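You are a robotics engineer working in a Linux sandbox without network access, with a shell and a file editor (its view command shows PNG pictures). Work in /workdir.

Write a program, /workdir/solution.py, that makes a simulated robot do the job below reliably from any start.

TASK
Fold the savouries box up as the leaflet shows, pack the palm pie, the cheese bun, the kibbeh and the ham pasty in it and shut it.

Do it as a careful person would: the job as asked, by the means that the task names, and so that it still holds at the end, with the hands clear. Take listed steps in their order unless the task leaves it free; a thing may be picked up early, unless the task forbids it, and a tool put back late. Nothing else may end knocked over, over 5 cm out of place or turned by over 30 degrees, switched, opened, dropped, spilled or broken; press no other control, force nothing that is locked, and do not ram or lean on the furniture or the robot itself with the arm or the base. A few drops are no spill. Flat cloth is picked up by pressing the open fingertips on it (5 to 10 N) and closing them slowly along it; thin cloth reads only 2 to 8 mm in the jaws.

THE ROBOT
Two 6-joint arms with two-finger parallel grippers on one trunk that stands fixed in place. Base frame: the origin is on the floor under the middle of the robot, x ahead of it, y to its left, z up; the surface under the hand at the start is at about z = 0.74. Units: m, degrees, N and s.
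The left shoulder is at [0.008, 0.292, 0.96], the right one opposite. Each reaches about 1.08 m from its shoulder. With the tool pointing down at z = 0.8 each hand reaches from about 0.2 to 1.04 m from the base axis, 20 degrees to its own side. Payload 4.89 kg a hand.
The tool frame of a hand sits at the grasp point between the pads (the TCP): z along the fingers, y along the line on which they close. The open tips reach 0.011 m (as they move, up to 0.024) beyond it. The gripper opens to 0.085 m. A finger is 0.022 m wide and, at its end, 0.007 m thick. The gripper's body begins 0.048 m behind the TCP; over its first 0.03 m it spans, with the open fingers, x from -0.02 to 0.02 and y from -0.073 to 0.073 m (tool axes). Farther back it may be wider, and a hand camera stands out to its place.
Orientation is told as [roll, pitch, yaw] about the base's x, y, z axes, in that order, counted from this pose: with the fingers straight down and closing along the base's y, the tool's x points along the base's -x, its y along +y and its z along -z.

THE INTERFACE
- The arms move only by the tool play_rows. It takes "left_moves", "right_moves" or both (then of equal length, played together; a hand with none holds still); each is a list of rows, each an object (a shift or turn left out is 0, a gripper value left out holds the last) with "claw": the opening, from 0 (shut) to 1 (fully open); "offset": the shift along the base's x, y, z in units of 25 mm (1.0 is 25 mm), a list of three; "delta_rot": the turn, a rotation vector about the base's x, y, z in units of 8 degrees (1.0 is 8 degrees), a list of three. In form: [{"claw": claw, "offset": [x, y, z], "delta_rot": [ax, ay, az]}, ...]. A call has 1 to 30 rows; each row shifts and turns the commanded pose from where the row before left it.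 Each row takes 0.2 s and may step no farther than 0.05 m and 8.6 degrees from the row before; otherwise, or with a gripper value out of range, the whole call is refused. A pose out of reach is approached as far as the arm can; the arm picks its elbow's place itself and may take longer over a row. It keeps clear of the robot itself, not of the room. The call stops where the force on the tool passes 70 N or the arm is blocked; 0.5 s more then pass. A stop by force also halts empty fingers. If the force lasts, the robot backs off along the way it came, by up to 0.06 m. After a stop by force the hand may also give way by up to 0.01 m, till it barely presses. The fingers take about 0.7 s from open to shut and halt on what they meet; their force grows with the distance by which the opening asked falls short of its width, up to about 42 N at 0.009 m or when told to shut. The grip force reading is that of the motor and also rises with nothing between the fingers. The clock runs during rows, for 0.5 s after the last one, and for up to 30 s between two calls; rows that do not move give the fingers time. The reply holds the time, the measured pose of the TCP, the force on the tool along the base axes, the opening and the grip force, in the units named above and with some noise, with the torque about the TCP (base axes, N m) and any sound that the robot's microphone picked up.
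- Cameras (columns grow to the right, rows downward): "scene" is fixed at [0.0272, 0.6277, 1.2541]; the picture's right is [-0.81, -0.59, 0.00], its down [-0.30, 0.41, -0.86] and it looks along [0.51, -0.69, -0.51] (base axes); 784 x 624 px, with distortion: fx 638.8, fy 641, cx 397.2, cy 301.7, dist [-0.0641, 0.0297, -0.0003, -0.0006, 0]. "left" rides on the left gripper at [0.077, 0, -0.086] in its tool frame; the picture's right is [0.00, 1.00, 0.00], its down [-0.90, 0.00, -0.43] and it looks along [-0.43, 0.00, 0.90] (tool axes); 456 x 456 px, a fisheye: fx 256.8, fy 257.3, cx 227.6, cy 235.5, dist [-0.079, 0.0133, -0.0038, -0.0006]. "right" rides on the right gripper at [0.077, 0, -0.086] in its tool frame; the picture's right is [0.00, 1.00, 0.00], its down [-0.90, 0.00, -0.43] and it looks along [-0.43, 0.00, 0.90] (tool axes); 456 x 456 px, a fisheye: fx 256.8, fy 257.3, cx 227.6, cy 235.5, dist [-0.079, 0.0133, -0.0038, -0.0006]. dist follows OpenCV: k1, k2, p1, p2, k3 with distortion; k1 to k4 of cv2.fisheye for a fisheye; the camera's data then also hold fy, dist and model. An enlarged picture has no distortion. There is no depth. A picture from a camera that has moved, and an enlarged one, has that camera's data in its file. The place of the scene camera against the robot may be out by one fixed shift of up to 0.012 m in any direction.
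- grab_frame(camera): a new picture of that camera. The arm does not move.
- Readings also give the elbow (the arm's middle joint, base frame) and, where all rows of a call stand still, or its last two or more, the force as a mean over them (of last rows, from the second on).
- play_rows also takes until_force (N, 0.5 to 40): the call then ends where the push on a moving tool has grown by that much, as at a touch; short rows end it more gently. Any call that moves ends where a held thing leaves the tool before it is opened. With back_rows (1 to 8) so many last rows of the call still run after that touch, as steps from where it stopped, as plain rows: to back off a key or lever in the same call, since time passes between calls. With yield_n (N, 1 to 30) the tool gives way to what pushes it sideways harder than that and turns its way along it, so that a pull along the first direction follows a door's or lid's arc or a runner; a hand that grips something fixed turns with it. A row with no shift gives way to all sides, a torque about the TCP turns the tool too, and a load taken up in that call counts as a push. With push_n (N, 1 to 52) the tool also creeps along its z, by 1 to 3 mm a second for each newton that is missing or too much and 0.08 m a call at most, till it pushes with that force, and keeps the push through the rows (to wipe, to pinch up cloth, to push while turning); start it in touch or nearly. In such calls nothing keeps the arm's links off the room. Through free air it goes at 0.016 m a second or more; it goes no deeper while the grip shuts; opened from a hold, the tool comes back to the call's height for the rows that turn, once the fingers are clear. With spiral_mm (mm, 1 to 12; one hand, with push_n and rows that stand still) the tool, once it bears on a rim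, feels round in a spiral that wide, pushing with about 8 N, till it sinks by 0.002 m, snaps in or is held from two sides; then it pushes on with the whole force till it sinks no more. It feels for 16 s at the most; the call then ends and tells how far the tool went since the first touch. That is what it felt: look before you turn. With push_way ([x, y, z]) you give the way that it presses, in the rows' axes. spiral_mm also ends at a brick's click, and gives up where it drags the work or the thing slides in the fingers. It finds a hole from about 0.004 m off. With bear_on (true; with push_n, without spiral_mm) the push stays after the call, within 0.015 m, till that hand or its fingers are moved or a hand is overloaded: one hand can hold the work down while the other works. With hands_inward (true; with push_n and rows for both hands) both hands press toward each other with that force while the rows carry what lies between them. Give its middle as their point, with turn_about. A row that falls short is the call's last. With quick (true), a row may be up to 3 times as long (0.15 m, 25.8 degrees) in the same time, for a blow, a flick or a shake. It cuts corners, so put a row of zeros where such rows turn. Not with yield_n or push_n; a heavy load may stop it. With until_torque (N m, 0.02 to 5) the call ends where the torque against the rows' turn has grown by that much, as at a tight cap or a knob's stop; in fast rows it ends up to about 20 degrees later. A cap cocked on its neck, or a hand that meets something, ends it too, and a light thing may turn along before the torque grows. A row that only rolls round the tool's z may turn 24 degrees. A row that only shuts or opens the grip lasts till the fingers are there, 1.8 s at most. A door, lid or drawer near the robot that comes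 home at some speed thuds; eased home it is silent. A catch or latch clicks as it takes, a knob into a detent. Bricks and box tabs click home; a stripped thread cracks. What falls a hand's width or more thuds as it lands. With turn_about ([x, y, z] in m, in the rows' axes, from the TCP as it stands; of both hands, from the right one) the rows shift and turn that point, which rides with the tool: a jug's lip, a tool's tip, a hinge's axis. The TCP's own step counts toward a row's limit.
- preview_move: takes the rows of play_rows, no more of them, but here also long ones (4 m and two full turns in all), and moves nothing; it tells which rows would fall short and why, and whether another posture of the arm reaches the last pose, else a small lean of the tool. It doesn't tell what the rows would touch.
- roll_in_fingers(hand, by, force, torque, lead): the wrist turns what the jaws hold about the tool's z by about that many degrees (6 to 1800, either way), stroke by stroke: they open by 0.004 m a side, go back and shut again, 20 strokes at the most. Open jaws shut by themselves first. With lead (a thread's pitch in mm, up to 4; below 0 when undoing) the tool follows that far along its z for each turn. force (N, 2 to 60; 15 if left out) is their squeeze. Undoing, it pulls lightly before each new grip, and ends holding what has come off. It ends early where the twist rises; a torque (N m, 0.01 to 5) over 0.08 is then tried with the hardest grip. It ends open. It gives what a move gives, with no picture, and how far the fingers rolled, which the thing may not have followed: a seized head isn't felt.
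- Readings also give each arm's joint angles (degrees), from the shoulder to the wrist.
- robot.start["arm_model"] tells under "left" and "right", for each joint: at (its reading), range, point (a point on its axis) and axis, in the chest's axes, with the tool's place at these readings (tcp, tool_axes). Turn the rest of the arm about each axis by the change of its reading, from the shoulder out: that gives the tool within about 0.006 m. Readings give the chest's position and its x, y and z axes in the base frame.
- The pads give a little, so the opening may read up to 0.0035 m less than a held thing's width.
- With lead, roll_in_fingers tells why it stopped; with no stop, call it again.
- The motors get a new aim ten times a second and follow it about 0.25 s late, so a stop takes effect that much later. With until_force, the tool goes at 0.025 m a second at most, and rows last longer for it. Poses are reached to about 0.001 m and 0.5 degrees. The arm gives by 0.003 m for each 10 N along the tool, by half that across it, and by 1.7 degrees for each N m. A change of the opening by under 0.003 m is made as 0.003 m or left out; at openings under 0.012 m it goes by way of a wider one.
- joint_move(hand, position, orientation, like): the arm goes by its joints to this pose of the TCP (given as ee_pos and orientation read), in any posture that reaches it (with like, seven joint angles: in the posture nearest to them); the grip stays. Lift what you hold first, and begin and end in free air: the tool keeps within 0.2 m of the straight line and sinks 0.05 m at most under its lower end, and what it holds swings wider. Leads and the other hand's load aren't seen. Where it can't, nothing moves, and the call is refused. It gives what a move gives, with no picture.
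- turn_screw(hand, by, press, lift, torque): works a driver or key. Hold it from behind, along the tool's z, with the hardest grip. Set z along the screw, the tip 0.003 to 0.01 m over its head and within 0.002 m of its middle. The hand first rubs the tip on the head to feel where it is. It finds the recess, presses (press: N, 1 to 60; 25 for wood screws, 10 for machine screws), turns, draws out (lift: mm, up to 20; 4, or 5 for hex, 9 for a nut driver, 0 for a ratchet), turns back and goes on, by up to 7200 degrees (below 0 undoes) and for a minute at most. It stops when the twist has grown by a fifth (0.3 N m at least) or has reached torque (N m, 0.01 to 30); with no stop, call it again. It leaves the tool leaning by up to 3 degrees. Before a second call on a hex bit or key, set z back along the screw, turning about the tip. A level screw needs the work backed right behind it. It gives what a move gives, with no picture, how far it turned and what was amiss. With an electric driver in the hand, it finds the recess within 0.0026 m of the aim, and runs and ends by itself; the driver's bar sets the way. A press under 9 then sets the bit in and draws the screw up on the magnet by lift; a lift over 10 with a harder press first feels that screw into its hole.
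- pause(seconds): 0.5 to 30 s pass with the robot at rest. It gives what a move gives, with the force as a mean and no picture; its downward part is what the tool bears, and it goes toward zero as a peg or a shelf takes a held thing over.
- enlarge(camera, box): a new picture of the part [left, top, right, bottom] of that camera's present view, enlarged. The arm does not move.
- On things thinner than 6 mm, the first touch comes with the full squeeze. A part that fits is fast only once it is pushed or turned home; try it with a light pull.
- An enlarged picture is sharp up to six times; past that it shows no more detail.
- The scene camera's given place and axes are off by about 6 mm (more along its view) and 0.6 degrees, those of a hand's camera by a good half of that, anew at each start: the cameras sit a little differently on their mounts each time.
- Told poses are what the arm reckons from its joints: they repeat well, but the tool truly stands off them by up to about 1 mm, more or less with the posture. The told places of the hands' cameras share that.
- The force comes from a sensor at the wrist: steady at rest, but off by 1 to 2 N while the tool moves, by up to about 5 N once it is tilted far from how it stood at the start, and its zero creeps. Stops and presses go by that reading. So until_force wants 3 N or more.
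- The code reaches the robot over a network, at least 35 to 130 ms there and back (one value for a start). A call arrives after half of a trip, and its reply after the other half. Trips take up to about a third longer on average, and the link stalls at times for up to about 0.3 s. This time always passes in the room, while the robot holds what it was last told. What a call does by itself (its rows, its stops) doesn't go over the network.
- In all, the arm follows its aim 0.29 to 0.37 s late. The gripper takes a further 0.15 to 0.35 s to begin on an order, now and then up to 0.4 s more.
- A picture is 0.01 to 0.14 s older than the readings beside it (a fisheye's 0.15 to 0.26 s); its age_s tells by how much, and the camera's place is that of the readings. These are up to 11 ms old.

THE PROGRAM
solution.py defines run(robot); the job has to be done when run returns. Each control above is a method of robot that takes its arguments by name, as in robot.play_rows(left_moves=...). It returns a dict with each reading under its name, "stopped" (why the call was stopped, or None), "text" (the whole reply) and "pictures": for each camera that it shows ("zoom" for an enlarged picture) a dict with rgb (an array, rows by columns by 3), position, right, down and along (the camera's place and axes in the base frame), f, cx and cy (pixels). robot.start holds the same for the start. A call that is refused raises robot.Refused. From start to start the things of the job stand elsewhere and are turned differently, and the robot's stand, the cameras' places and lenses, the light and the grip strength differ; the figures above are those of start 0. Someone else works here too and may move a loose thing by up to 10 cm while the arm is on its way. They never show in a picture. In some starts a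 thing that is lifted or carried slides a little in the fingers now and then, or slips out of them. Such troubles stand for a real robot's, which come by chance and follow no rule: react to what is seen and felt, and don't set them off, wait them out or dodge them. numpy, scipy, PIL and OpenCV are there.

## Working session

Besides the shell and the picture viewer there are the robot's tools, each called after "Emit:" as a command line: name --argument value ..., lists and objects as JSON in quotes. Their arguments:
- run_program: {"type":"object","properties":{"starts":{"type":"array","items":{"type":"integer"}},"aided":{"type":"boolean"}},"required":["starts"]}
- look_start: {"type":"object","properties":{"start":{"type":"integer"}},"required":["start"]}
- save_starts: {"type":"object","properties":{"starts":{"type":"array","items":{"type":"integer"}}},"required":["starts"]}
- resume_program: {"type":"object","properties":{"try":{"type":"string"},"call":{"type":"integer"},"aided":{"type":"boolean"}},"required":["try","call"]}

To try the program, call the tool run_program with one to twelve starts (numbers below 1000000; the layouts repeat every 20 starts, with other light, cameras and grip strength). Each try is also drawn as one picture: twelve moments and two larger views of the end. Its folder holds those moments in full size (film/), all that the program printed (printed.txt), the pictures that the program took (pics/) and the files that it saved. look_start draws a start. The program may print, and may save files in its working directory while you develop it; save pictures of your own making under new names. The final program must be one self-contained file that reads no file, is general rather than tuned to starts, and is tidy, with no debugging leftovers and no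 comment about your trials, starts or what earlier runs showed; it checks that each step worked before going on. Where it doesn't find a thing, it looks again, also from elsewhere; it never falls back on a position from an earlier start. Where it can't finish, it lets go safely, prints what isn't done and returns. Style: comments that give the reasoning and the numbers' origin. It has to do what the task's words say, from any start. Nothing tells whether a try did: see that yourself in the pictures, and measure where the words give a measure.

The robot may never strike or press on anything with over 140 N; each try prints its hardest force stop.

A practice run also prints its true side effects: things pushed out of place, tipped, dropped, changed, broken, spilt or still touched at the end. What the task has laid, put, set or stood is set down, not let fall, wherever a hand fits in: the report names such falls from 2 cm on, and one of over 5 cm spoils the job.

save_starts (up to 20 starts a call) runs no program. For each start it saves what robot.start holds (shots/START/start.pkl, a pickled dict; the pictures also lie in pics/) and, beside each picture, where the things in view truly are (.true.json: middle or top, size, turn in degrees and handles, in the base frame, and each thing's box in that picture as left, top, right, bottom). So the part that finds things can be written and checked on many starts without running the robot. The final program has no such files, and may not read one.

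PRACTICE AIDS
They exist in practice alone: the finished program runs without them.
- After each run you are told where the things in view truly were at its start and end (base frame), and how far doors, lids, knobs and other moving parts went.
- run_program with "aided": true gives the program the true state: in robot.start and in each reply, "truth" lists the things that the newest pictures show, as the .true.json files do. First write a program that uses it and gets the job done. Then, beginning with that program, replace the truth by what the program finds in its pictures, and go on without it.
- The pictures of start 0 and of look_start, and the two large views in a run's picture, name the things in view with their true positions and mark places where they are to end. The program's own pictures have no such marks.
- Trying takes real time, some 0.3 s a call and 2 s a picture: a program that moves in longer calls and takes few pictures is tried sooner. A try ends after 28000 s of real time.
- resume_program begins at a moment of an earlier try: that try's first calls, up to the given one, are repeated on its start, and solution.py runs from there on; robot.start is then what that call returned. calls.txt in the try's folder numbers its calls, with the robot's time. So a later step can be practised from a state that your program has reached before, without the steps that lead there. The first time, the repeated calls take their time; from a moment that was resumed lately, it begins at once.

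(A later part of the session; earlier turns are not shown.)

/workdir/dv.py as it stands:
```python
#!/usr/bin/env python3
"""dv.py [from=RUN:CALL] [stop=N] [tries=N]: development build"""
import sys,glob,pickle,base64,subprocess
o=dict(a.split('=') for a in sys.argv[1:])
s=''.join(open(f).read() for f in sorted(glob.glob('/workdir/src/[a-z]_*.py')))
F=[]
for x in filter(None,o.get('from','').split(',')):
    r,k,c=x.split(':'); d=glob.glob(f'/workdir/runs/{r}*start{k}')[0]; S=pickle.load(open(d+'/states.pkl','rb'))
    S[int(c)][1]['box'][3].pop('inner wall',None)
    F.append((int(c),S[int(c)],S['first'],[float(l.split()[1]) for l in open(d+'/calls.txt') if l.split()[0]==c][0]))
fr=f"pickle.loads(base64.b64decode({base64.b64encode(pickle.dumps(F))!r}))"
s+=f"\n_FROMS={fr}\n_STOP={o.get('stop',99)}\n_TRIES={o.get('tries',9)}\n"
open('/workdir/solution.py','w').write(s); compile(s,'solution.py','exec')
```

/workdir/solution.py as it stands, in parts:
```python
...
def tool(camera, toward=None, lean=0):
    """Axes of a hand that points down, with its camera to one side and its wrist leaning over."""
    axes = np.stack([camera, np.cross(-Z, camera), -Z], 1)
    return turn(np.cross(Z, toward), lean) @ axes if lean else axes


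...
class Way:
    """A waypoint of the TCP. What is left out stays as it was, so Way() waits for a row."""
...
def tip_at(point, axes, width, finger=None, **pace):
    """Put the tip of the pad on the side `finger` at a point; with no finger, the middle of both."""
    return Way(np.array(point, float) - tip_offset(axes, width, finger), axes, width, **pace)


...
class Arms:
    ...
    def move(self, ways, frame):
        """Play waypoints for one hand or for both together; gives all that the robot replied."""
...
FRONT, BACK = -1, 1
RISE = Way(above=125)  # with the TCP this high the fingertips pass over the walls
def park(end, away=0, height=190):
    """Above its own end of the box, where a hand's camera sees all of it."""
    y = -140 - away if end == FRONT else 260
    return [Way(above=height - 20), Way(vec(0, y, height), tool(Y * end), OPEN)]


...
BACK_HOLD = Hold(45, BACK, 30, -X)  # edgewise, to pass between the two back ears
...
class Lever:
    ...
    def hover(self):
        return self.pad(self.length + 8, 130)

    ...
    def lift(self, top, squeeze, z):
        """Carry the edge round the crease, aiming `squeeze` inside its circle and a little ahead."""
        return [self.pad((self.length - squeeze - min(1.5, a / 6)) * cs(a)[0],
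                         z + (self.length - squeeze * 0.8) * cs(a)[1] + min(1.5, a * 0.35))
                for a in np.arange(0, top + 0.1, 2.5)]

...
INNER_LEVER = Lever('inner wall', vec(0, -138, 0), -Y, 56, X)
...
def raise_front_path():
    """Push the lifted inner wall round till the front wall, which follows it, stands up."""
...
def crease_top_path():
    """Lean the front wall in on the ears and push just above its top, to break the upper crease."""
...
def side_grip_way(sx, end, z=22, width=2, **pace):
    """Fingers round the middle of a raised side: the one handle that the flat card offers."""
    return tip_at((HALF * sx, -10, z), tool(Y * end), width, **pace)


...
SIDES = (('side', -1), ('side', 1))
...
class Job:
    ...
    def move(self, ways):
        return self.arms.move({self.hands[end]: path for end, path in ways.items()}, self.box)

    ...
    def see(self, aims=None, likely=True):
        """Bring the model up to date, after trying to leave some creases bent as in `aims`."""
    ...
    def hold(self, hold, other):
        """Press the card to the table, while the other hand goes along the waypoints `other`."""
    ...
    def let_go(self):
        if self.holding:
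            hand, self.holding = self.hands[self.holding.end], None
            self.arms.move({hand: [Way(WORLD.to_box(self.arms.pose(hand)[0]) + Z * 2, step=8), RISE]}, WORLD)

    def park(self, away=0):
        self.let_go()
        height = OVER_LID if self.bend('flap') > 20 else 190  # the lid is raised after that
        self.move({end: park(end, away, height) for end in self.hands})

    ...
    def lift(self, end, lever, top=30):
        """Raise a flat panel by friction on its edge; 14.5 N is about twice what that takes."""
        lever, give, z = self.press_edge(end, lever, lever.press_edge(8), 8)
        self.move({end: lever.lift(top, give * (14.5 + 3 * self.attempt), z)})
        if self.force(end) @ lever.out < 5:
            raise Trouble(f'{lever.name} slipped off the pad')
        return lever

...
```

```bash
cd /workdir && ./lk 051 26; W=200 ./lg 051 26 'DONE 7' | sed '/DONE 8/q' | grep -v 'hold:'; W=200 ./lg 051 26 'DONE 12' | grep -v 'food#' | head -24
```

```text
--- 26
#104 press_edge:1240<liftw0 R(0 -167 2)F(1 -14 5)w49g7.9  
#105 lift:1250w0 R(0 -148 42)F(-0 -10 7)w49g6.6 IW=36 WT=14 
#108 1287w0 R(-0 -106 137)w47 FW=65 IW=18 LS=54 RS=54 WT=18 HANDS 14@56/71
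#114 1298w0 R(124 -29 114)w0 LS=57 RS=57 
#120 1298w0 R(125 -29 114)w0 |box(2.9 1.4 0.9) LS=70 
#126 1301 L(1 78 111)w84 R(-0 -150 130)w38  
#131 1303 L(1 78 39)F(-2 0 9)w50g0.8 |box(4.0 1.7 0.2) LS=92 RS=87 
#134 1306 L(-0 78 38)F(-1 0 8)w50 R(0 -77 30)F(-1 0 6)w15g38.6 |box(5.1 -0.2 0.2) FW=89 IW=88 LBE=86 RBE=85 RS=91 WT=80 
>>> the inner wall did not roll down
  see#140   err(-0.4 -1.0 -0.0) LBE=87/84 RBE=87/83 
  see#145   err(-0.4 -1.0 0.1) LBE=87/84 RBE=87/83 
#158 1301 L(0 77 112)w85 R(-1 -150 130)w38 |box(2.2 0.4 0.2)  
#163 1303 L(1 77 42)F(-0 -1 10)w52g1.4 LS=92 RS=92 
#167 1306 L(1 79 41)F(-0 -1 11)w52g2.2 R(-0 -78 27)F(-0 4 0)w9g18.0 FW=90 IW=110 WT=70 
   ! 168 heard: click, click
#168 1311 L(-55 -77 61)F(-2 3 28) R(0 -78 26)F(-1 -1 11)w10g19.0 IW=100 LS=89 RS=89 WT=81 HANDS 7@28/29
#169 1315 L(-55 -78 61)F(-3 2 39) R(-0 -78 27)w12 tilt 1 IW=89 WT=90 HANDS 7@2/7
#170 1316 L(-50 70 105)  HANDS 8@0/9
#171 1317 L(-0 260 178)w85 R(0 -140 179)w84  
  see#175   err(-0.4 -1.5 0.0) WT=86/90 LBE=87/82 RFE=86/90 
== DONE 4 lock the front wall at call 175, 318s
== DONE 7 crease the flap at call 210, 384s
#211 387s let_go:1178<hold R(0 167 102)w0g21.0  
  see#216  [e559 d0.2 b0.000] err(0.3 -1.7 0.1) LBE=86/82 0.3s 
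  see#223  [e480 d0.2 b0.000] err(0.2 -1.1 -0.0) LBE=86/82 0.3s 
#224 399s press_edge:1240<raise_lid L(1 247 6)F(-0 13 4)w86g2.5 R(-0 0 5)F(-2 -5 32)w0g28.2 LF=85 
#226 410s raise_lid:1332 L(0 259 190)w85 R(-0 0 5)F(-1 -4 32)w0g29.0 LF=47 
  see#230  [e546 d0.2 b0.000] err(-0.2 -1.6 0.2) lid=24/-0 LBE=86/82 0.5s BW=4
   ! 233 stopped in row 20 (left hand): the held thing left the tool; the commanded pose is now the measured one
#234 433s raise_lid:1337 L(-1 270 170)w40 R(1 -3 4)F(-1 -12 32)w0g28.3 |box(1.3 -3.8 0.1) BW=8 LBE=92 LF=-6 RBE=92 
#235 436s let_go:1178<park R(1 -2 101)w0g20.4 |box(1.4 -3.9 0.1)  
#236 438s park:1183<raise_lid L(-1 260 255)w85 R(0 -139 254)w85 |box(1.4 -3.9 0.1) lid=69 
  see#240  [e630 d0.2 b0.017] err(-0.2 -2.1 0.1) BW=15/7 lid=60/69 LF=45/-6 LBE=86/92 RBE=79/92 0.6s 
== DONE 8 raise the lid at call 240, 439s
== DONE 12 pack the ham pasty at call 348, 598s
#349 601s park:1183<missing L(-1 260 255)w85 R(1 -142 253)w85  
  see#353  [e689 d0.2 b0.014] err(-0.2 -1.9 0.0) LF=44/-6 LBE=87/92 RBE=80/92 0.3s 
#354 604s park:1183<shut L(-0 259 255)w85 R(1 -141 253)w85  
#355 605s shut:1348 R(1 -111 103)w70  
  see#359  [e600 d0.2 b0.012] err(-0.3 -1.9 0.0) LF=44/-6 LBE=87/92 RBE=81/92 0.3s 
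#361 615s shut:1351 L(-0 58 75)F(-0 6 6)w86g0.7 R(1 -96 36)F(1 -5 -2)w70g0.6 |box(0.7 -3.5 -0.3) BW=33 LBE=172 LLW=107 lid=126 RBE=172 RLW=107 
#362 617s shut:1353 L(-0 53 71)F(-0 5 6)w86g1.6 |box(0.7 -3.5 -0.3)  
#363 619s shut:1353 L(0 49 67)F(0 5 8)w86g1.7 |box(0.7 -3.5 -0.3)  
#364 624s shut:1356 R(1 -82 55)F(-1 -0 5)w70g1.2 |box(0.0 -13.6 -0.0) BW=22 LBE=167 RBE=167 
#365 628s shut:1358 L(-1 47 59)F(0 -1 6)w86g1.1 R(1 -82 55)F(-1 -1 6)w70g0.9 |box(0.0 -13.6 -0.0) BW=30 LBE=171 LF=-8 RBE=171 
#366 630s shut:1359 R(1 -102 108)w70 |box(0.0 -13.6 -0.0) LF=-6 
#367 632s shut:1360 L(-0 44 59)F(-4 -1 20)w86g1.3 |box(0.0 -13.6 -0.0) BW=34 LLW=109 RLW=109 
#368 635s shut:1361 L(-0 44 57)F(-2 -3 14)w86g0.8 R(2 -57 61)F(0 -1 4)w70g2.1 |box(0.3 -13.6 -0.3) LLW=114 LF=75 RLW=114 
#369 637s shut:1362 L(-1 115 147)w85 |box(0.3 -13.2 -0.0) LF=77 
#370 640s shut:1363 L(-1 259 179)w85 R(2 -57 56)w70 |box(0.6 -4.6 -0.2) LF=67 
#371 643s shut:1366 R(1 -140 179)w85 |box(0.2 -3.6 -0.1) BW=16 LLW=97 lid=77 LF=32 RLW=97 
  see#376  [e610 d0.2 b0.000] err(-0.1 -1.8 0.1) LF=36/32 LBE=87/104 RBE=81/172 0.8s LBE=104
>>> shut the lid: the lid does not stay shut
#377 651s back_off:1188<_back L(-1 264 182)w85 R(3 -136 181)w85  
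#378 652s park:1183 L(-1 259 254)w85 R(-0 -140 255)w85  
  see#382  [e719 d0.2 b0.000] err(-0.2 -1.9 0.1) LF=35/32 LBE=87/104 RBE=81/172 0.8s 
#383 655s park:1183<missing L(-1 260 254)w85 R(-0 -140 255)w85  
  see#387  [e716 d0.2 b0.000] err(-0.1 -1.9 0.1) LBE=87/104 RBE=81/172 0.3s 
```

```bash
cd /workdir && cat my/t6.py; for s in 20 21 22 28 29 31; do echo "--- $s"; W=200 ./lg 051 $s 'DONE 7' | sed '/DONE 8/q' | grep -A9 press_edge | grep -vE 'let_go|DONE' | sed -E 's/ [0-9]*s / /; s/\[e[^]]*\]//g'; done; python3 my/t6.py 051:27:280 051:26:230
```

```text
exec(open('/workdir/my/env.py').read())
ims=[]
for a in sys.argv[1:]:
    r,k,c=a.split(':'); s=seen(r,k)[int(c)]; views,room,b0,b1,t=unpack(s)
    ims+=[crop(v,b1) for v in views]
sheet(ims,3)
--- 20
#212 press_edge:1240<raise_lid L(-0 247 6)F(-2 17 4)w86 R(1 -0 4)F(-3 -7 36)w0g11.6 LF=85 
#214 raise_lid:1332 L(-2 258 190)w85 R(1 0 4)F(-0 -5 35)w0g12.1 LF=48 
  see#218   err(-0.4 -1.2 -0.2) BW=13/-0 lid=16/38 0.4s 
#222 raise_lid:1337 L(-2 270 169)w40 R(1 0 4)F(-0 -5 35)w0g11.4  
#224 park:1183<raise_lid L(-1 258 253)w85 R(0 -140 253)w85 lid=21 
  see#228   err(-0.5 -1.7 -0.1) lid=16/21 0.4s BW=42
--- 21
#267 press_edge:1240<raise_lid L(0 247 6)F(-0 11 4)w86g1.0 R(1 0 5)F(-3 -8 33)w0g15.0 LF=84 
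#269 raise_lid:1332 L(0 260 191)w85 R(1 0 5)F(-3 -8 33)w0g15.5 BW=17 LF=45 
  see#273   err(-0.5 -0.7 -0.1) lid=13/33 0.4s 
#277 raise_lid:1337 L(0 272 170)w40 R(1 1 5)F(-2 -6 32)w0g14.7 BW=41 LF=43 
#279 park:1183<raise_lid L(0 261 254)w84 R(1 -140 253)w85  
  see#283   err(-0.3 -0.9 -0.1) BW=53/41 lid=8/26 0.5s 
--- 22
#259 press_edge:1240<raise_lid L(1 247 6)F(-0 10 2)w86g3.6 R(1 -1 5)F(-1 -8 32)w0 LF=84 
#261 raise_lid:1332 L(2 259 190)w84 R(0 -1 5)F(-2 -8 32)w0 BW=16 lid=13 LF=47 
  see#265   err(-0.1 -0.2 0.1)  0.5s 
#269 raise_lid:1337 L(2 272 169)w40 R(0 -1 5)F(-1 -6 32)w0 BW=41 lid=27 LF=44 
#271 park:1183<raise_lid L(2 261 254)w85 R(0 -141 254)w85g1.4  
  see#275   err(-0.2 -1.2 -0.0)  0.5s 
--- 28
#200 press_edge:1240<raise_lid L(1 248 6)F(-3 18 2)w86g2.6 R(1 0 4)F(-1 -6 34)w0 LF=85 
#202 raise_lid:1332 L(-0 258 190)w85 R(1 0 4)F(-1 -6 33)w0 LF=47 
  see#206   err(0.5 -1.0 -0.1) lid=15/-0 0.4s BW=16
#210 raise_lid:1337 L(-1 270 170)w40 R(1 0 4)F(-1 -5 33)w0 BW=42 RBE=90 
#212 park:1183<raise_lid L(-0 259 253)w85 R(1 -139 253)w85  
  see#216   err(0.3 -1.5 -0.3)  0.4s 
--- 29
#256 press_edge:1240<raise_lid L(-0 246 7)F(-1 11 3)w86g0.5 R(-1 0 4)F(-0 -7 33)w0g17.3 |box(2.0 -0.7 0.1) LF=85 
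#258 raise_lid:1332 L(-0 257 190)w85 R(-1 0 4)F(-1 -6 34)w0g16.7 BW=16 LF=48 RBE=88 
  see#262   err(-1.6 0.2 -0.1) lid=15/36 0.4s 
#266 raise_lid:1337 L(-1 269 169)w40 R(-1 0 4)F(-0 -5 34)w0g17.2 BW=41 LBE=89 LF=46 
#268 park:1183<raise_lid L(-1 259 253)w85 R(-0 -140 254)w85  
  see#272   err(-1.5 -0.3 0.0)  0.6s 
--- 31
#319 press_edge:1240<raise_lid L(-1 -0 5)F(-0 -7 31)w0g19.3 R(-2 246 7)F(0 9 4)w86g1.9 LF=84 
#321 raise_lid:1332 L(-1 -0 5)F(-1 -6 30)w0g19.3 R(-1 260 191)w85 BW=15 LF=46 RBE=87 RS=90 
  see#325   err(-0.9 0.1 -0.2) lid=13/38 0.6s 
#329 raise_lid:1337 L(-1 0 4)F(-0 -5 32)w0g18.9 R(-2 273 171)w40 BW=40 LBE=89 
#331 park:1183<raise_lid L(-1 -139 254)w85 R(-2 262 255)w85  
  see#335   err(-0.7 -2.1 -0.2) LBE=84/89 RBE=84/88 0.4s 
```

View /workdir/my/sheet.png

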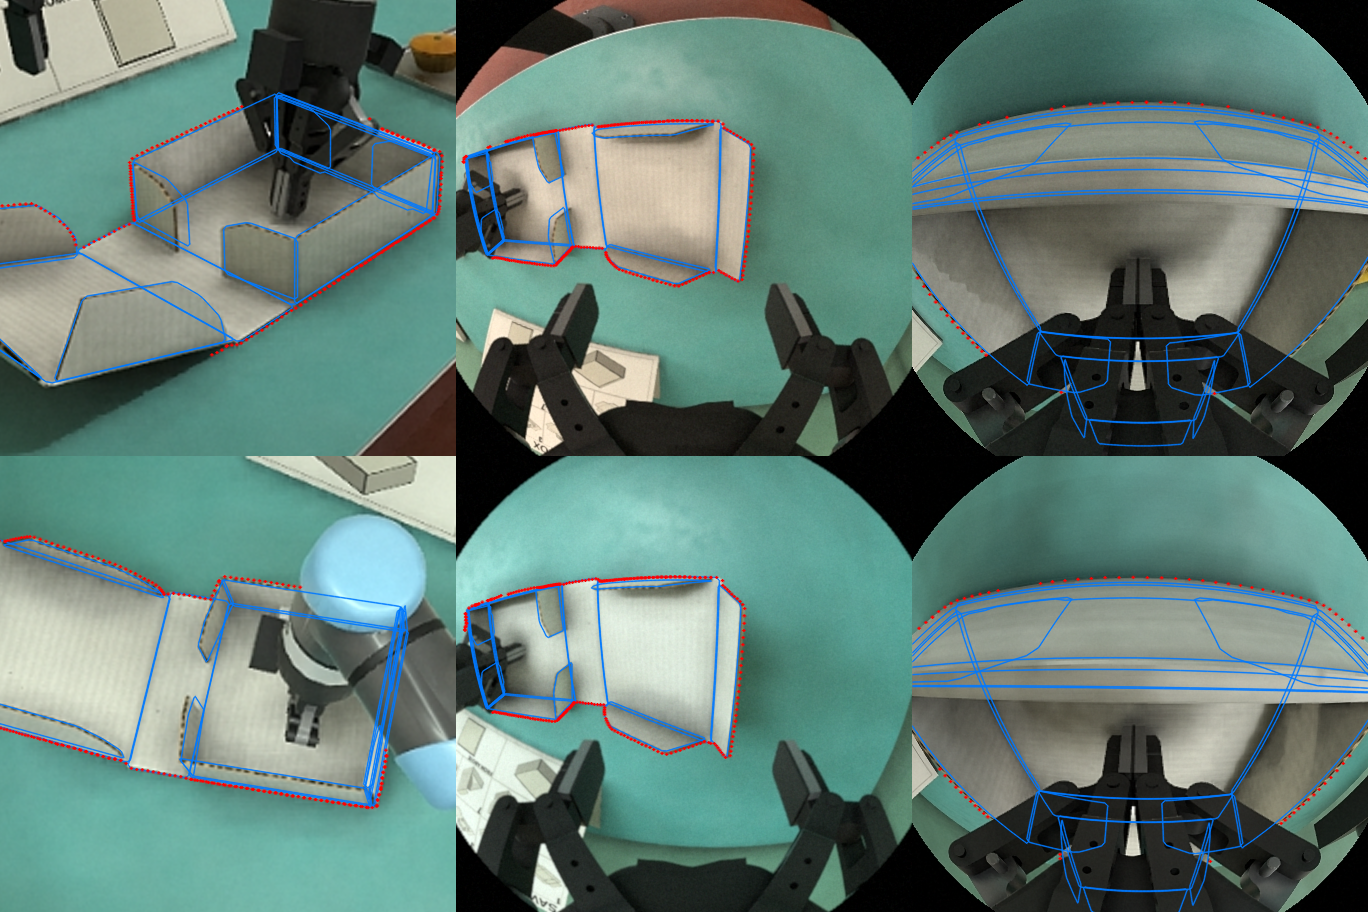

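```bash
cd /workdir && W=230 ./lg 051 31 'DONE 10' | head -14; W=200 ./lg 051 31 'DONE 2' | sed '/DONE 4/q' | grep -E 'plan|stopped|>>>|slide_to:1231|lock_front' | sed -E 's/ [0-9]*s / /; s/lock_front://' | head -32; echo; grep -E 'survey|plan' runs/051_start39/log.txt | cut -c1-150; cat my/t5.py
```

```text
== DONE 10 pack the cheese bun at call 384, 688s
#385 694s park:1183<pack L(-0 -269 254)w85 R(-1 262 255)w85  
#386 698s find:1407<pick R(-96 473 140)w85  
  food#388 kibbeh foot 3.0 (525 -196 133) err(1.3 1.4 4.7) true in box(-136 469 18) tilt 0
#389 702s pick:1452<pack R(-139 470 61)w45  
  food#391 kibbeh foot 4 (525 -196 128) err(1.5 1.0 0.4) true in box(-136 469 18) tilt 0
#392 705s pick:1464<pack R(-139 470 12)w45  
#393 706s close_gently:1436<pick R(-139 471 11)w34  
#395 710s close_gently:1436<pick R(-139 471 11)w33  
#397 712s close_gently:1436<pick R(-139 471 11)w32g0.7  
#399 716s close_gently:1436<pick R(-139 471 11)w32g1.9  
   ! 402 right hand out of reach, approached as far as the arm can: row 7 (row 7: the arm would meet the other arm; short by 0.003 m and 0.0 degrees)
#402 726s pack:1499 R(189 97 49)w32g1.4  
>>> pack the kibbeh: a move fell short (out of reach)
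  plan (404 286 -181) -> (410 165 -215) [32, 32, -52, -52, -64, -13, 35] 1.2s
#87 slide_to:1231<make_room L(-81 -10 124)w70 R(-0 258 178)w85 |box(1.9 -2.1 0.6) LS=70 
  plan (410 168 -215) -> (410 165 -215) [32, 32, -52, -52, -64, -13, 35] 1.2s
  plan (410 168 -215) -> (430 195 -210) [32, -16, -16, -26, 32, 40] 0.5s
#123 slide_to:1231<make_room L(-81 -10 123)w70 R(-1 258 178)w85 |box(4.3 -3.6 0.6) LS=70 
  plan (429 201 -210) -> (430 195 -210) [32, -16, -16, -26, 32, 40] 1.0s
#128 hold:1161<lock_front L(1 -178 131)w47 R(-1 43 128)w0g20.8  
#133 hold:1163<lock_front R(-2 43 4)F(-4 3 13)w0g20.5  
#134 hold:1167<lock_front R(-2 43 3)F(3 4 32)w0g20.0  
#135 hold:1167<lock_front R(-2 43 3)F(1 4 39)w0g19.5  
#141 lift:1250<lock_front L(1 -149 42)F(1 -9 4)w49g5.0 R(-2 43 3)F(-1 10 40)w0g19.9 IW=34 WT=15 
#144 1287 L(1 -107 137)w47 R(-2 42 3)F(-1 4 39)w0g19.8 FW=63 IW=21 LS=53 RS=54 WT=17 
   ! 150 stopped in row 14 (left hand): the force on the tool passed its limit at 70 N 
#150 1298 L(92 -30 48)F(2 2 8)w10 R(-2 43 5)F(-2 5 4)w0g20.3 LS=57 RS=92 
>>> lock the front wall: a move fell short (stopped in row 14 (left hand): the force on the tool passed its limit at 70 N 
  plan (437 195 -213) -> (440 195 -210) [33, -6, -6, -16, 33, 33] 0.9s
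#163 slide_to:1231<make_room L(-81 -10 125)w70 R(-0 259 179)w84 |box(4.6 0.6 0.8) LS=70 
  plan (436 197 -209) -> (440 195 -210) [33, -6, -6, -16, 33, 33] 1.0s
#168 hold:1161<lock_front L(-0 -178 133)w47 R(1 44 128)w0g23.5  
#173 hold:1163<lock_front R(0 44 4)F(-2 3 11)w0g23.2  
#174 hold:1167<lock_front R(0 44 3)F(-0 6 33)w0g23.4  
#175 hold:1167<lock_front R(0 44 3)F(0 1 40)w0g23.0  
#181 1289 L(-0 -107 138)w47 R(0 44 3)F(-0 2 40)w0g23.1 LS=56 RS=56 WT=23 
#187 1298 L(125 -29 115)w0g20.8 R(-0 45 3)F(-1 1 39)w0g23.3 LS=59 RS=60 
#193 1298 L(125 -29 115)w0g20.1 R(-4 45 3)F(-11 3 38)w0g23.3 |box(-6.0 1.4 -1.4) LS=70 RS=70 
#198 let_go:1178<lock_front R(2 45 105)w0g23.3  
#199 1301 L(0 -149 131)w38 R(1 77 112)w85  
#204 1303 R(1 76 42)F(-1 2 11)w52g1.8 LS=92 RS=92 
   ! 205 stopped in row 30 (left hand): the held thing left the tool; the commanded pose is now the measured one
   ! 206 stopped in row 22 (left hand): the held thing left the tool; the commanded pose is now the measured one
#207 1306 L(-0 -79 27)w9g13.8 R(0 78 41)F(-1 0 10)w52g2.3 FW=90 IW=118 LBE=86 LFE=90 RBE=85 RFE=90 WT=62 
#208 1311 L(-0 -79 25)F(2 -1 10)w10g15.2 R(-55 -78 62)F(3 4 26)w0g19.6 IW=100 LS=89 WT=80 HANDS 7@28/29

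#1 4s survey:1120<_survey L(440 392 239)w85 R(440 133 239)w85  
#5 8s survey:1120<_survey L(420 372 199)w85 R(420 153 199)w85  
#9 12s survey:1120<_survey L(400 412 219)w85 R(400 112 220)w85  
survey (380.2 236.3 19.1) {-1: 'right', 1: 'left'} err(-0.4 0.8 -0.1)
  plan (380 236 19) -> (480 135 15) [36, 33, 36, -21, -50, 36, 36, 36, 36] 1.0s
  plan (479 133 14) -> (479 133 14) [-20, -46, 34, 35, 35, 35] 1.1s
  plan (479 131 14) -> (479 131 14) [-21, -46, 34, 34, 34, 34] 1.1s
  plan (478 131 14) -> (478 131 14) [-21, -46, 34, 34, 34, 34] 1.1s
exec(open('/workdir/my/env.py').read())
RO=pickle.load(open('my/rooms.pkl','rb'))
AFTER=[None,{('side',-1):68,('side',1):68},{('ear',-1,1):90,('ear',1,1):90},{('ear',-1,-1):90,('ear',1,-1):90},{n:90 for n in FRONT_PANELS+SIDES},{('wing',-1):100},{('wing',1):100},{'flap':48},{'back wall':41,'lid':26},{},{},{},{},{}]
for k in range(20):
    b,e,t,l=RO[k]; j=Job.__new__(Job); r=j.room=Room(); r.edges=e; r.tray=Box(*t); r.leaflet=Box(*l); j.box=Box(*b); t0=time.time()
    S=j.steps(); lev=[c.cell_contents for c in S[0].do.__closure__ if isinstance(c.cell_contents,Lever)][0]; out=f'{k} {np.int32(b)} {lev.name[1]},{int(lev.camera[1])}:'
    def slide(goal): global out; out+=f' [{goal.x:.0f},{goal.y:.0f},{goal.yaw:.0f}]'; j.box=goal
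    j.slide_to=slide
    for i,s in enumerate(S):
        try: j.make_room([q.needs for q in S[i:]])
        except Trouble: out+=' !!'
        if i<9 or i==13: out+=f' {j.margin(s.needs):.0f}'
        j.box=j.box.bent(AFTER[i] if i else {lev.name:68})
    print(out,f'{time.time()-t0:.0f}s')
```

```bash
cd /workdir
python3 - <<'E'
s=open('dv.py').read()
s=s.replace("open('/workdir/solution.py','w')","s+=open(o['extra']).read() if 'extra' in o else ''\nopen('/workdir/solution.py','w')")
open('dv.py','w').write(s)
E
cat > my/x1.py <<'E'
def _exp(self):
    self.hold(BACK_HOLD, [Way(above=150), INNER_LEVER.hover()])
    self.lift(FRONT, INNER_LEVER, 45)
    self.move({FRONT: raise_front_path(), BACK: [Way(rows=8), Way(by=Y * 2, rows=8)]})
    P=crease_top_path()
    for a,b in ((0,4),(4,7),(7,11),(11,15),(15,17),(17,99)): self.move({FRONT:P[a:b]})
    self.see({'front wall': 62, 'wall top': 22, **dict.fromkeys(SIDES, 58)})
    at=lambda x,z,**k: tip_at((x,-30,z),tool(-Y),0,**k)
    self.move({FRONT:[RISE,at(130,115),at(130,38)]})
    for x,d in ((104,1),(98,1),(93,1),(88,1),(93,20),(84,1)):
        self.move({FRONT:[at(x,38,step=12),Way(rows=d)]}); self.robot.shown.pop('right side',0)
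        self.move({FRONT:[at(130,38,step=12)]}); self.robot.shown.pop('right side',0)
    self.move({FRONT:[RISE]}); self.let_go()
    self.move({BACK:park(BACK)})
    self.see()
    self.move({FRONT:[side_grip_way(-1,FRONT,120,70),side_grip_way(-1,FRONT,70,70),side_grip_way(-1,FRONT,width=70,step=15)]})
    for w,d in ((20,1),(8,1),(2,1),(2,20)):
        self.move({FRONT:[side_grip_way(-1,FRONT,width=w,rows=3),Way(rows=3+d)]}); self.robot.shown.pop('left side',0)
        self.move({FRONT:[side_grip_way(-1,FRONT,width=70,rows=3),Way(rows=4)]}); self.robot.shown.pop('left side',0)
    raise SystemExit
Job.lock_front=_exp
E
./dv.py from=051:24:104 extra=my/x1.py
```

```text
(no output)
```

Emit:
resume_program --try "051_start24" --call 104 --aided true

```text
start 24: the program ran to its end; ended at 255 s after 43 calls; force stops 0; side effects: none; picture: runs/052_start24/film.png
truly, at the start (base frame, m): savouries box middle [0.435, 0.199, 0.741], turned 41.0 degrees; palm pie middle [0.561, -0.249, 0.758], turned 88.0 degrees; savouries box inside top [0.434, 0.2, 0.743], turned 41.0 degrees; cheese bun middle [0.565, -0.165, 0.758], turned 88.0 degrees; kibbeh middle [0.477, -0.245, 0.758], turned 168.0 degrees; ham pasty middle [0.48, -0.162, 0.755], turned -172.0 degrees; savouries box leaflet middle [0.766, 0.234, 0.873], turned -73.0 degrees; savouries box right front ear middle [0.588, 0.189, 0.741], turned to -0.0 degrees (shut 90.0, open 0.0); savouries box right side middle [0.517, 0.27, 0.741], turned to -0.0 degrees (shut 90.0, open 0.0); savouries box wall top middle [0.526, 0.095, 0.741], turned to -0.0 degrees (shut 90.0, open 0.0); savouries box front wall middle [0.507, 0.117, 0.741], turned to -0.0 degrees (shut 90.0, open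 0.0); savouries box inner wall middle [0.546, 0.072, 0.741], turned to -0.0 degrees (shut 90.0, open 0.0); small baking tray middle [0.52, -0.205, 0.744], turned 88.0 degrees; savouries box right back ear middle [0.446, 0.351, 0.741], turned to 0.0 degrees (shut 90.0, open 0.0); savouries box left front ear middle [0.425, 0.047, 0.741], turned to -0.0 degrees (shut 90.0, open 0.0); savouries box back wall middle [0.364, 0.28, 0.741], turned to -0.0 degrees (shut 90.0, open 0.0)
truly, at the end (base frame, m): savouries box middle [0.425, 0.088, 0.742], turned -20.0 degrees; palm pie middle [0.56, -0.25, 0.758], turned 89.0 degrees; savouries box inside top [0.425, 0.089, 0.743], turned -20.0 degrees; cheese bun middle [0.563, -0.167, 0.758], turned 89.0 degrees; savouries box left side middle [0.34, 0.118, 0.767], turned to 70.7 degrees (shut 90.0, open 0.0); savouries box left front ear middle [0.339, 0.036, 0.776], turned to 90.5 degrees (shut 90.0, open 0.0); savouries box left back ear middle [0.393, 0.183, 0.776], turned to 88.0 degrees (shut 90.0, open 0.0); savouries box front wall middle [0.393, 0.001, 0.766], turned to 66.3 degrees (shut 90.0, open 0.0); savouries box wall top middle [0.389, -0.01, 0.794], turned to 13.2 degrees (shut 90.0, open 0.0); savouries box inner wall middle [0.391, -0.006, 0.823], turned to 20.3 degrees (shut 90.0, open 0.0); savouries box back wall middle [0.461, 0.189, 0.741], turned to -0.0 degrees (shut 90.0, open 0.0); savouries box right front ear middle [0.458, -0.007, 0.777], turned to 90.5 degrees (shut 90.0, open 0.0); savouries box right back ear middle [0.511, 0.14, 0.777], turned to 88.4 degrees (shut 90.0, open 0.0); savouries box right side middle [0.51, 0.057, 0.766], turned to 69.6 degrees (shut 90.0, open 0.0); savouries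 box lid flap middle [0.53, 0.379, 0.742], turned to 0.0 degrees (shut 90.0, open 0.0); savouries box lid middle [0.497, 0.286, 0.741], turned to 0.0 degrees (shut 90.0, open 0.0)
truly, parts that move: savouries box right front ear turns from 90 (shut) to 0 (open) degrees: -0 at the start, -0.8 to 158.9 on the way, 90.5 at the end; savouries box right side turns from 90 (shut) to 0 (open) degrees: -0 at the start, -0 to 111.2 on the way, 69.6 at the end; savouries box wall top turns from 90 (shut) to 0 (open) degrees: -0 at the start, -0 to 28 on the way, 13.2 at the end; savouries box front wall turns from 90 (shut) to 0 (open) degrees: -0 at the start, -0 to 123.3 on the way, 66.3 at the end; savouries box inner wall turns from 90 (shut) to 0 (open) degrees: -0 at the start, -0 to 41.6 on the way, 20.3 at the end; savouries box right back ear turns from 90 (shut) to 0 (open) degrees: 0 at the start, -0.8 to 110.8 on the way, 88.4 at the end; savouries box left front ear turns from 90 (shut) to 0 (open) degrees: -0 at the start, -1.4 to 157.7 on the way, 90.5 at the end; savouries box back wall turns from 90 (shut) to 0 (open) degrees: -0 at the start, -0 to -0 on the way, -0 at the end
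```

```bash
cd /workdir && W=200 ./lg 052 24 | grep -v hold: | sed -E 's/ _exp:[0-9]*//; s/w0g[0-9.]*//g'
```

```text
survey (436.2 198.8 41.4) {-1: 'right', 1: 'left'} err(-24.0 108.0 60.8)
#105 170s press_edge:1240<lift L(1 46 3)F(0 7 40) R(2 -167 2)F(-0 -15 8)w51g8.7 LBE=88 LFE=88 LS=63 RBE=89 RFE=90 RS=62 
#106 174s lift:1250<_exp L(1 46 3)F(1 8 40) R(2 -150 41)F(-0 -12 7)w50g6.9 IW=34 WT=14 
#108 183s L(1 46 3)F(-0 1 41) R(2 -36 89)F(-1 -1 4)w47g1.2 FW=84 IW=42 LFE=90 
#109 185s L(1 46 3)F(-1 0 42) R(2 -48 75)F(1 -3 2)w48g1.4 FW=95 IW=24 LFE=102 RFE=102 WT=5 
#110 187s L(1 46 3)F(-0 1 41) R(2 -29 68)F(1 -2 6)w48g1.3 FW=111 IW=29 LFE=150 LS=60 RFE=150 RS=60 WT=10 
#111 189s L(1 46 3)F(-0 1 41) R(2 -22 60)F(-1 -4 7)w49g2.3 FW=119 LFE=158 LS=51 RFE=159 RS=51 WT=18 
#112 191s L(1 46 3)F(-0 1 41) R(2 -17 49)F(-1 -2 5)w50g1.3 FW=123 LS=44 RS=44 WT=28 HANDS 14@2/9
#113 192s L(1 46 3)F(-0 2 41) R(2 -42 77)w48 FW=97 IW=23 LFE=109 LS=51 RFE=109 RS=51 WT=16 
#114 194s L(1 46 3)F(-0 1 41) R(2 -106 137)w47 FW=68 IW=20 LFE=91 LS=54 RFE=91 RS=54 WT=13 
  see#118  [e504 d0.2 b0.000] err(1.7 0.8 0.1) LFE=87/91 1.0s 
#119 200s L(0 46 3)F(-1 0 42) R(132 -29 37)  
#120 202s L(0 46 3)F(-0 1 41) R(106 -29 37) RS=78 
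#121 203s L(0 46 3)F(-0 1 41) R(132 -29 37) RS=70 
#122 204s L(0 46 3)F(-0 1 41) R(100 -29 37) RS=84 
#123 206s L(0 46 3)F(-1 1 42) R(131 -29 36) RS=70 
#124 208s L(0 46 3)F(-0 1 41) R(95 -29 37) RS=89 
#125 209s L(0 46 3)F(-0 1 42) R(132 -29 37) RS=70 
#126 211s L(0 46 3)F(-1 1 41) R(93 -29 37)F(8 1 -2) RS=92 
#127 212s L(-0 46 3)F(-1 1 41) R(132 -28 36) RS=70 
#128 218s L(0 46 3)F(-0 1 41) R(95 -29 37) RS=90 
#129 219s L(0 46 3)F(-0 0 41) R(132 -29 37) RS=70 
#130 221s L(-1 46 3)F(-2 1 42) R(92 -29 37)F(16 -1 -1) |box(-2.4 -0.7 -0.6) RS=92 
#131 222s L(-1 45 3)F(-3 1 42) R(131 -29 37) |box(-2.4 -0.7 -0.6) RS=70 
#132 223s L(-1 45 3)F(-2 1 41) R(131 -29 99) |box(-2.4 -0.7 -0.6) RS=70 
#133 226s let_go:1178<_exp L(-0 46 103) |box(-2.5 -0.5 -0.6)  
#134 230s L(0 261 178)w85 |box(-2.5 -0.7 -0.6)  
  see#138  [e657 d0.3 b0.000] err(1.0 0.1 0.1) LFE=87/91 0.4s 
#139 234s R(-79 -9 20)w70  
#140 236s R(-80 -9 21)w20 |box(16.2 2.1 1.7) LS=63 
#141 238s R(-80 -9 20)w70 |box(16.2 2.1 1.7) LS=63 
#142 240s R(-79 -9 22)F(1 -0 4)w8g3.1 |box(8.7 -0.2 -0.2) LS=79 
#143 242s R(-79 -9 21)w70 |box(8.7 -0.2 -0.2) LS=71 
#144 245s R(-80 -8 21)w3g18.5 LS=90 
#145 247s R(-80 -9 20)w70 |box(2.2 0.2 -0.1) LS=71 
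#146 253s R(-80 -9 22)w3g17.5 LS=90 
#147 255s R(-80 -9 20)w70 LS=71 
```

```bash
cd /workdir; ./lk 051 23 | head -24; for s in 20 21 22 24 26 27 28 29 31; do ./lk 051 $s | grep -E '^#[0-9]* (1287|1306)' | head -2 | cut -c1-150 | sed "s/^/$s /"; done
```

```text
--- 23
#104 press_edge:1240<lift R(-1 -167 3)F(-1 -10 7)w49g5.7  
#105 lift:1250 R(-1 -150 41)F(-0 -11 7)w49g6.3 IW=32 WT=14 
#108 1287 R(-1 -108 137)w47 FW=51 IW=42 RS=70 WT=1 
  see#112   err(0.2 -0.4 0.0) FW=59/51 WT=53/22 
#114 1301 L(1 78 111)w85 R(-1 -151 130)w38  
  see#118   err(0.4 -1.5 0.1) WT=55/22 
#119 1303 L(2 78 43)F(-0 -0 13)w52g2.4 LS=92 RS=92 
#122 1306 L(1 79 42)F(-1 1 11)w53g2.1 R(0 -76 30)F(3 5 5)w12g15.6 FW=91 IW=128 RFE=90 WT=43 
>>> the inner wall did not roll down
  see#128   err(0.0 -1.1 -0.0) LS=70/88 
#146 1301 L(-1 79 112)w85 R(-0 -152 130)w38  
#151 1303 L(-0 79 42)F(-0 2 10)w52g1.9 LS=92 RS=92 
#154 1306 L(-0 79 42)F(-0 2 8)w52g0.7 R(-2 -79 28)w12g15.1 |box(-0.1 -2.9 -0.1) FW=91 IW=127 LBE=81 LFE=90 RBE=80 RFE=90 WT=45 
>>> the inner wall did not roll down
  see#160   err(0.6 -1.0 0.0) LBE=86/77 RBE=84/74 
  see#165   err(0.5 -0.8 -0.1) LBE=86/77 RBE=83/74 
  see#172   err(0.5 -0.7 -0.2) LBE=86/77 RBE=83/74 
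  see#176   err(0.5 -0.7 -0.0) LBE=85/77 RBE=82/74 
#178 1301 L(-1 78 111)w85 R(1 -150 131)w38  
  see#182   err(0.5 -1.4 -0.1) LBE=85/77 RBE=82/74 
#183 1303 L(0 78 38)w50  
>>> the fingers missed the back ears
GIVE UP
20 #129 1287 R(-1 -108 137)w47 FW=64 IW=18 LS=54 RS=54 WT=22 
20 #155 1306 L(1 79 40)F(1 0 10)w53g1.4 R(0 -79 26)w9g9.6 FW=90 IW=114 LFE=90 WT=66 
21 #121 1287 R(1 -107 137)w48 FW=65 IW=17 LS=54 RS=54 WT=17 
21 #147 1306 L(0 78 40)F(0 0 10)w54g1.7 R(1 -77 27)F(0 -3 -0)w9g9.1 FW=90 IW=114 WT=66 
22 #132 1287w0 R(1 -107 138)w46 FW=63 IW=18 LS=54 RS=54 WT=25 
22 #157 1306 L(1 77 42)F(-1 -0 11)w52g2.2 R(0 -77 28)F(-0 -2 3)w9g15.3 FW=90 IW=115 LFE=90 WT=65 
24 #109 1287 R(1 -107 137)w47 FW=65 IW=21 LS=54 RS=54 WT=19 HANDS 14@56/71
24 #135 1306 R(1 -76 31)F(1 3 8)w18g23.3 |box(3.4 -1.4 0.0) FW=89 IW=66 RS=91 WT=95 
26 #108 1287w0 R(-0 -106 137)w47 FW=65 IW=18 LS=54 RS=54 WT=18 HANDS 14@56/71
26 #134 1306 L(-0 78 38)F(-1 0 8)w50 R(0 -77 30)F(-1 0 6)w15g38.6 |box(5.1 -0.2 0.2) FW=89 IW=88 LBE=86 RBE=85 RS=91 WT=80 
27 #116 1287 R(0 -108 137)w46 FW=57 RS=64 WT=3 HANDS 14@56/71
27 #136 1306 L(1 79 41)F(-1 -1 10)w53g1.7 R(0 -78 29)F(1 2 4)w12g28.9 FW=91 IW=130 LBE=84 RBE=83 WT=39 
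28 #84 1287w0 R(-0 -107 137)w47 FW=65 IW=18 LS=54 RS=53 WT=18 
28 #110 1306 L(0 77 38)F(-1 -1 6)w50 R(1 -75 30)F(1 2 5)w13g42.0 |box(2.4 3.2 -0.3) FW=89 IW=97 WT=74 
29 #84 1287 R(-1 -107 137)w47 FW=66 IW=19 LFE=90 LS=54 RFE=90 RS=53 WT=16 
29 #110 1306 L(1 78 41)F(1 0 8)w52g1.1 R(-0 -80 27)w9g16.7 FW=90 IW=113 WT=67 
31 #144 1287 L(1 -107 137)w47 R(-2 42 3)F(-1 4 39) FW=63 IW=21 LS=53 RS=54 WT=17 
31 #207 1306 L(-0 -79 27)w9g13.8 R(0 78 41)F(-1 0 10)w52g2.3 FW=90 IW=118 LBE=86 LFE=90 RBE=85 RFE=90 WT=62 
```

```bash
cd /workdir && for s in 20 21 22 26 27 28 29 31; do echo "$s: $(./lk 051 $s | grep -E 'heard|^#[0-9]* (1306|1311|1314|1315|1317)|>>>' | sed -E 's/ [LR]\([^)]*\)(F\([^)]*\))?//g; s/HANDS.*//; s/\|box\([^)]*\)//; s/ (LBE|RBE|LFE|RFE|LS|RS)=[0-9]*//g; s/ +/ /g; s/^#[0-9]* //' | cut -c1-44 | tr '\n' '|')"; done; grep -h heard runs/051_start*/log.txt | sed -E 's/ *! [0-9]* //' | sort | uniq -c; grep -n "held thing" runs/051_start*/log.txt | wc -l
```

```text
20: 1306w53g1.4w9g9.6 FW=90 IW=114 WT=66 | ! 156 heard: click, click|1311w10g9.8 IW=100 WT=80 |1315w12 IW=93 WT=86 |1317w85w85 |
21: 1306w54g1.7w9g9.1 FW=90 IW=114 WT=66 | ! 149 heard: click, click|1311w10g10.1 IW=100 WT=81 |1315w12 IW=92 WT=88 |1317w85w85 |>>> the tabs of the inner wall did not catch|1306w52g1.6w10g13.0 |1311w10g12.7 |1314w10g12.8 IW=86 WT=95 |1314w10g13.0 |1314w10g13.3 |1315w12 |1317w85w85 |
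22: 1306w52g2.2w9g15.3 FW=90 IW=115 WT=65 | ! 159 heard: click, click|1311w0w10g15.6 IW=100 WT=80 |1315w0w12 IW=93 WT=86 |1317w85w85 |>>> the tabs of the inner wall did not catch|1306w52g2.8w10g18.5 |1311w0w10g18.7 |1314w0w10g18.5 IW=86 WT=95 |1314w0w10g18.5 |1314w0w10g17.8 |1315w0w12 |1317w84w85 |
26: 1306w50w15g38.6 FW=89 IW=88 WT=80 |>>> the inner wall did not roll down|1306w52g2.2w9g18.0 FW=90 IW=110 WT=70 | ! 168 heard: click, click|1311w10g19.0 IW=100 WT=81 |1315w12 tilt 1 IW=89 WT=90 |1317w85w84 |
27: 1306w53g1.7w12g28.9 FW=91 IW=130 WT=39 |>>> the inner wall did not roll down|1306w53g1.7w11g16.1 FW=91 IW=126 WT=47 | ! 169 heard: click, click|1311w10g13.5 IW=100 WT=80 |1315w12 tilt 1 IW=95 WT=85 |1317w85w85 |>>> the tabs of the inner wall did not catch|1306w52g2.3w10g13.1 |1311w10g12.9 |1314w10g13.5 IW=90 WT=90 |1314w10g12.4 IW=86 WT=95 |1314w10g13.5 |1315w12 tilt 1 |1317w85w85 |
28: 1306w50w13g42.0 FW=89 IW=97 WT=74 |>>> the inner wall did not roll down|1306w50g2.0w9g23.0 FW=90 IW=111 WT=70 |1311w0w9g23.0 | ! 144 heard: click, click|1314w0w10g23.5 IW=96 WT=84 |1315w0w12 IW=87 WT=93 |1317w85w84 |
29: 1306w52g1.1w9g16.7 FW=90 IW=113 WT=67 | ! 111 heard: click, click|1311w10g17.8 IW=100 WT=80 |1315w12 IW=97 WT=82 |1317w84w85 |>>> the tabs of the inner wall did not catch|1306w52g1.6w10g17.6 |1311w10g17.0 |1314w10g16.9 IW=90 WT=91 |1314w10g16.8 IW=86 WT=94 |1314w10g17.2 |1315w12 |1317w85w85 |>>> the tabs of the inner wall did not catch|1306w52g2.5w10g15.7 |1311w10g15.1 |1314w10g16.1 |1314w10g15.6 |1314w10g15.6 |1315w12 |1317w85w85 |
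31: >>> a move fell short (stopped in row 14 (le|1306w9g13.8w52g2.3 FW=90 IW=118 WT=62 | ! 208 heard: click, click|1311w10g15.2 IW=100 WT=80 |1315w12g0.8 tilt 1 IW=95 WT=84 |1317w85w85 |>>> the tabs of the inner wall did not catch|1306w10g18.7w51g1.6 |1311w10g19.4 |1314w10g19.7 IW=93 WT=88 |1314w10g18.9 IW=86 WT=95 |1314w10g19.1 |1315w12 |1317w85w85 |
      8 heard: click, click
27
```

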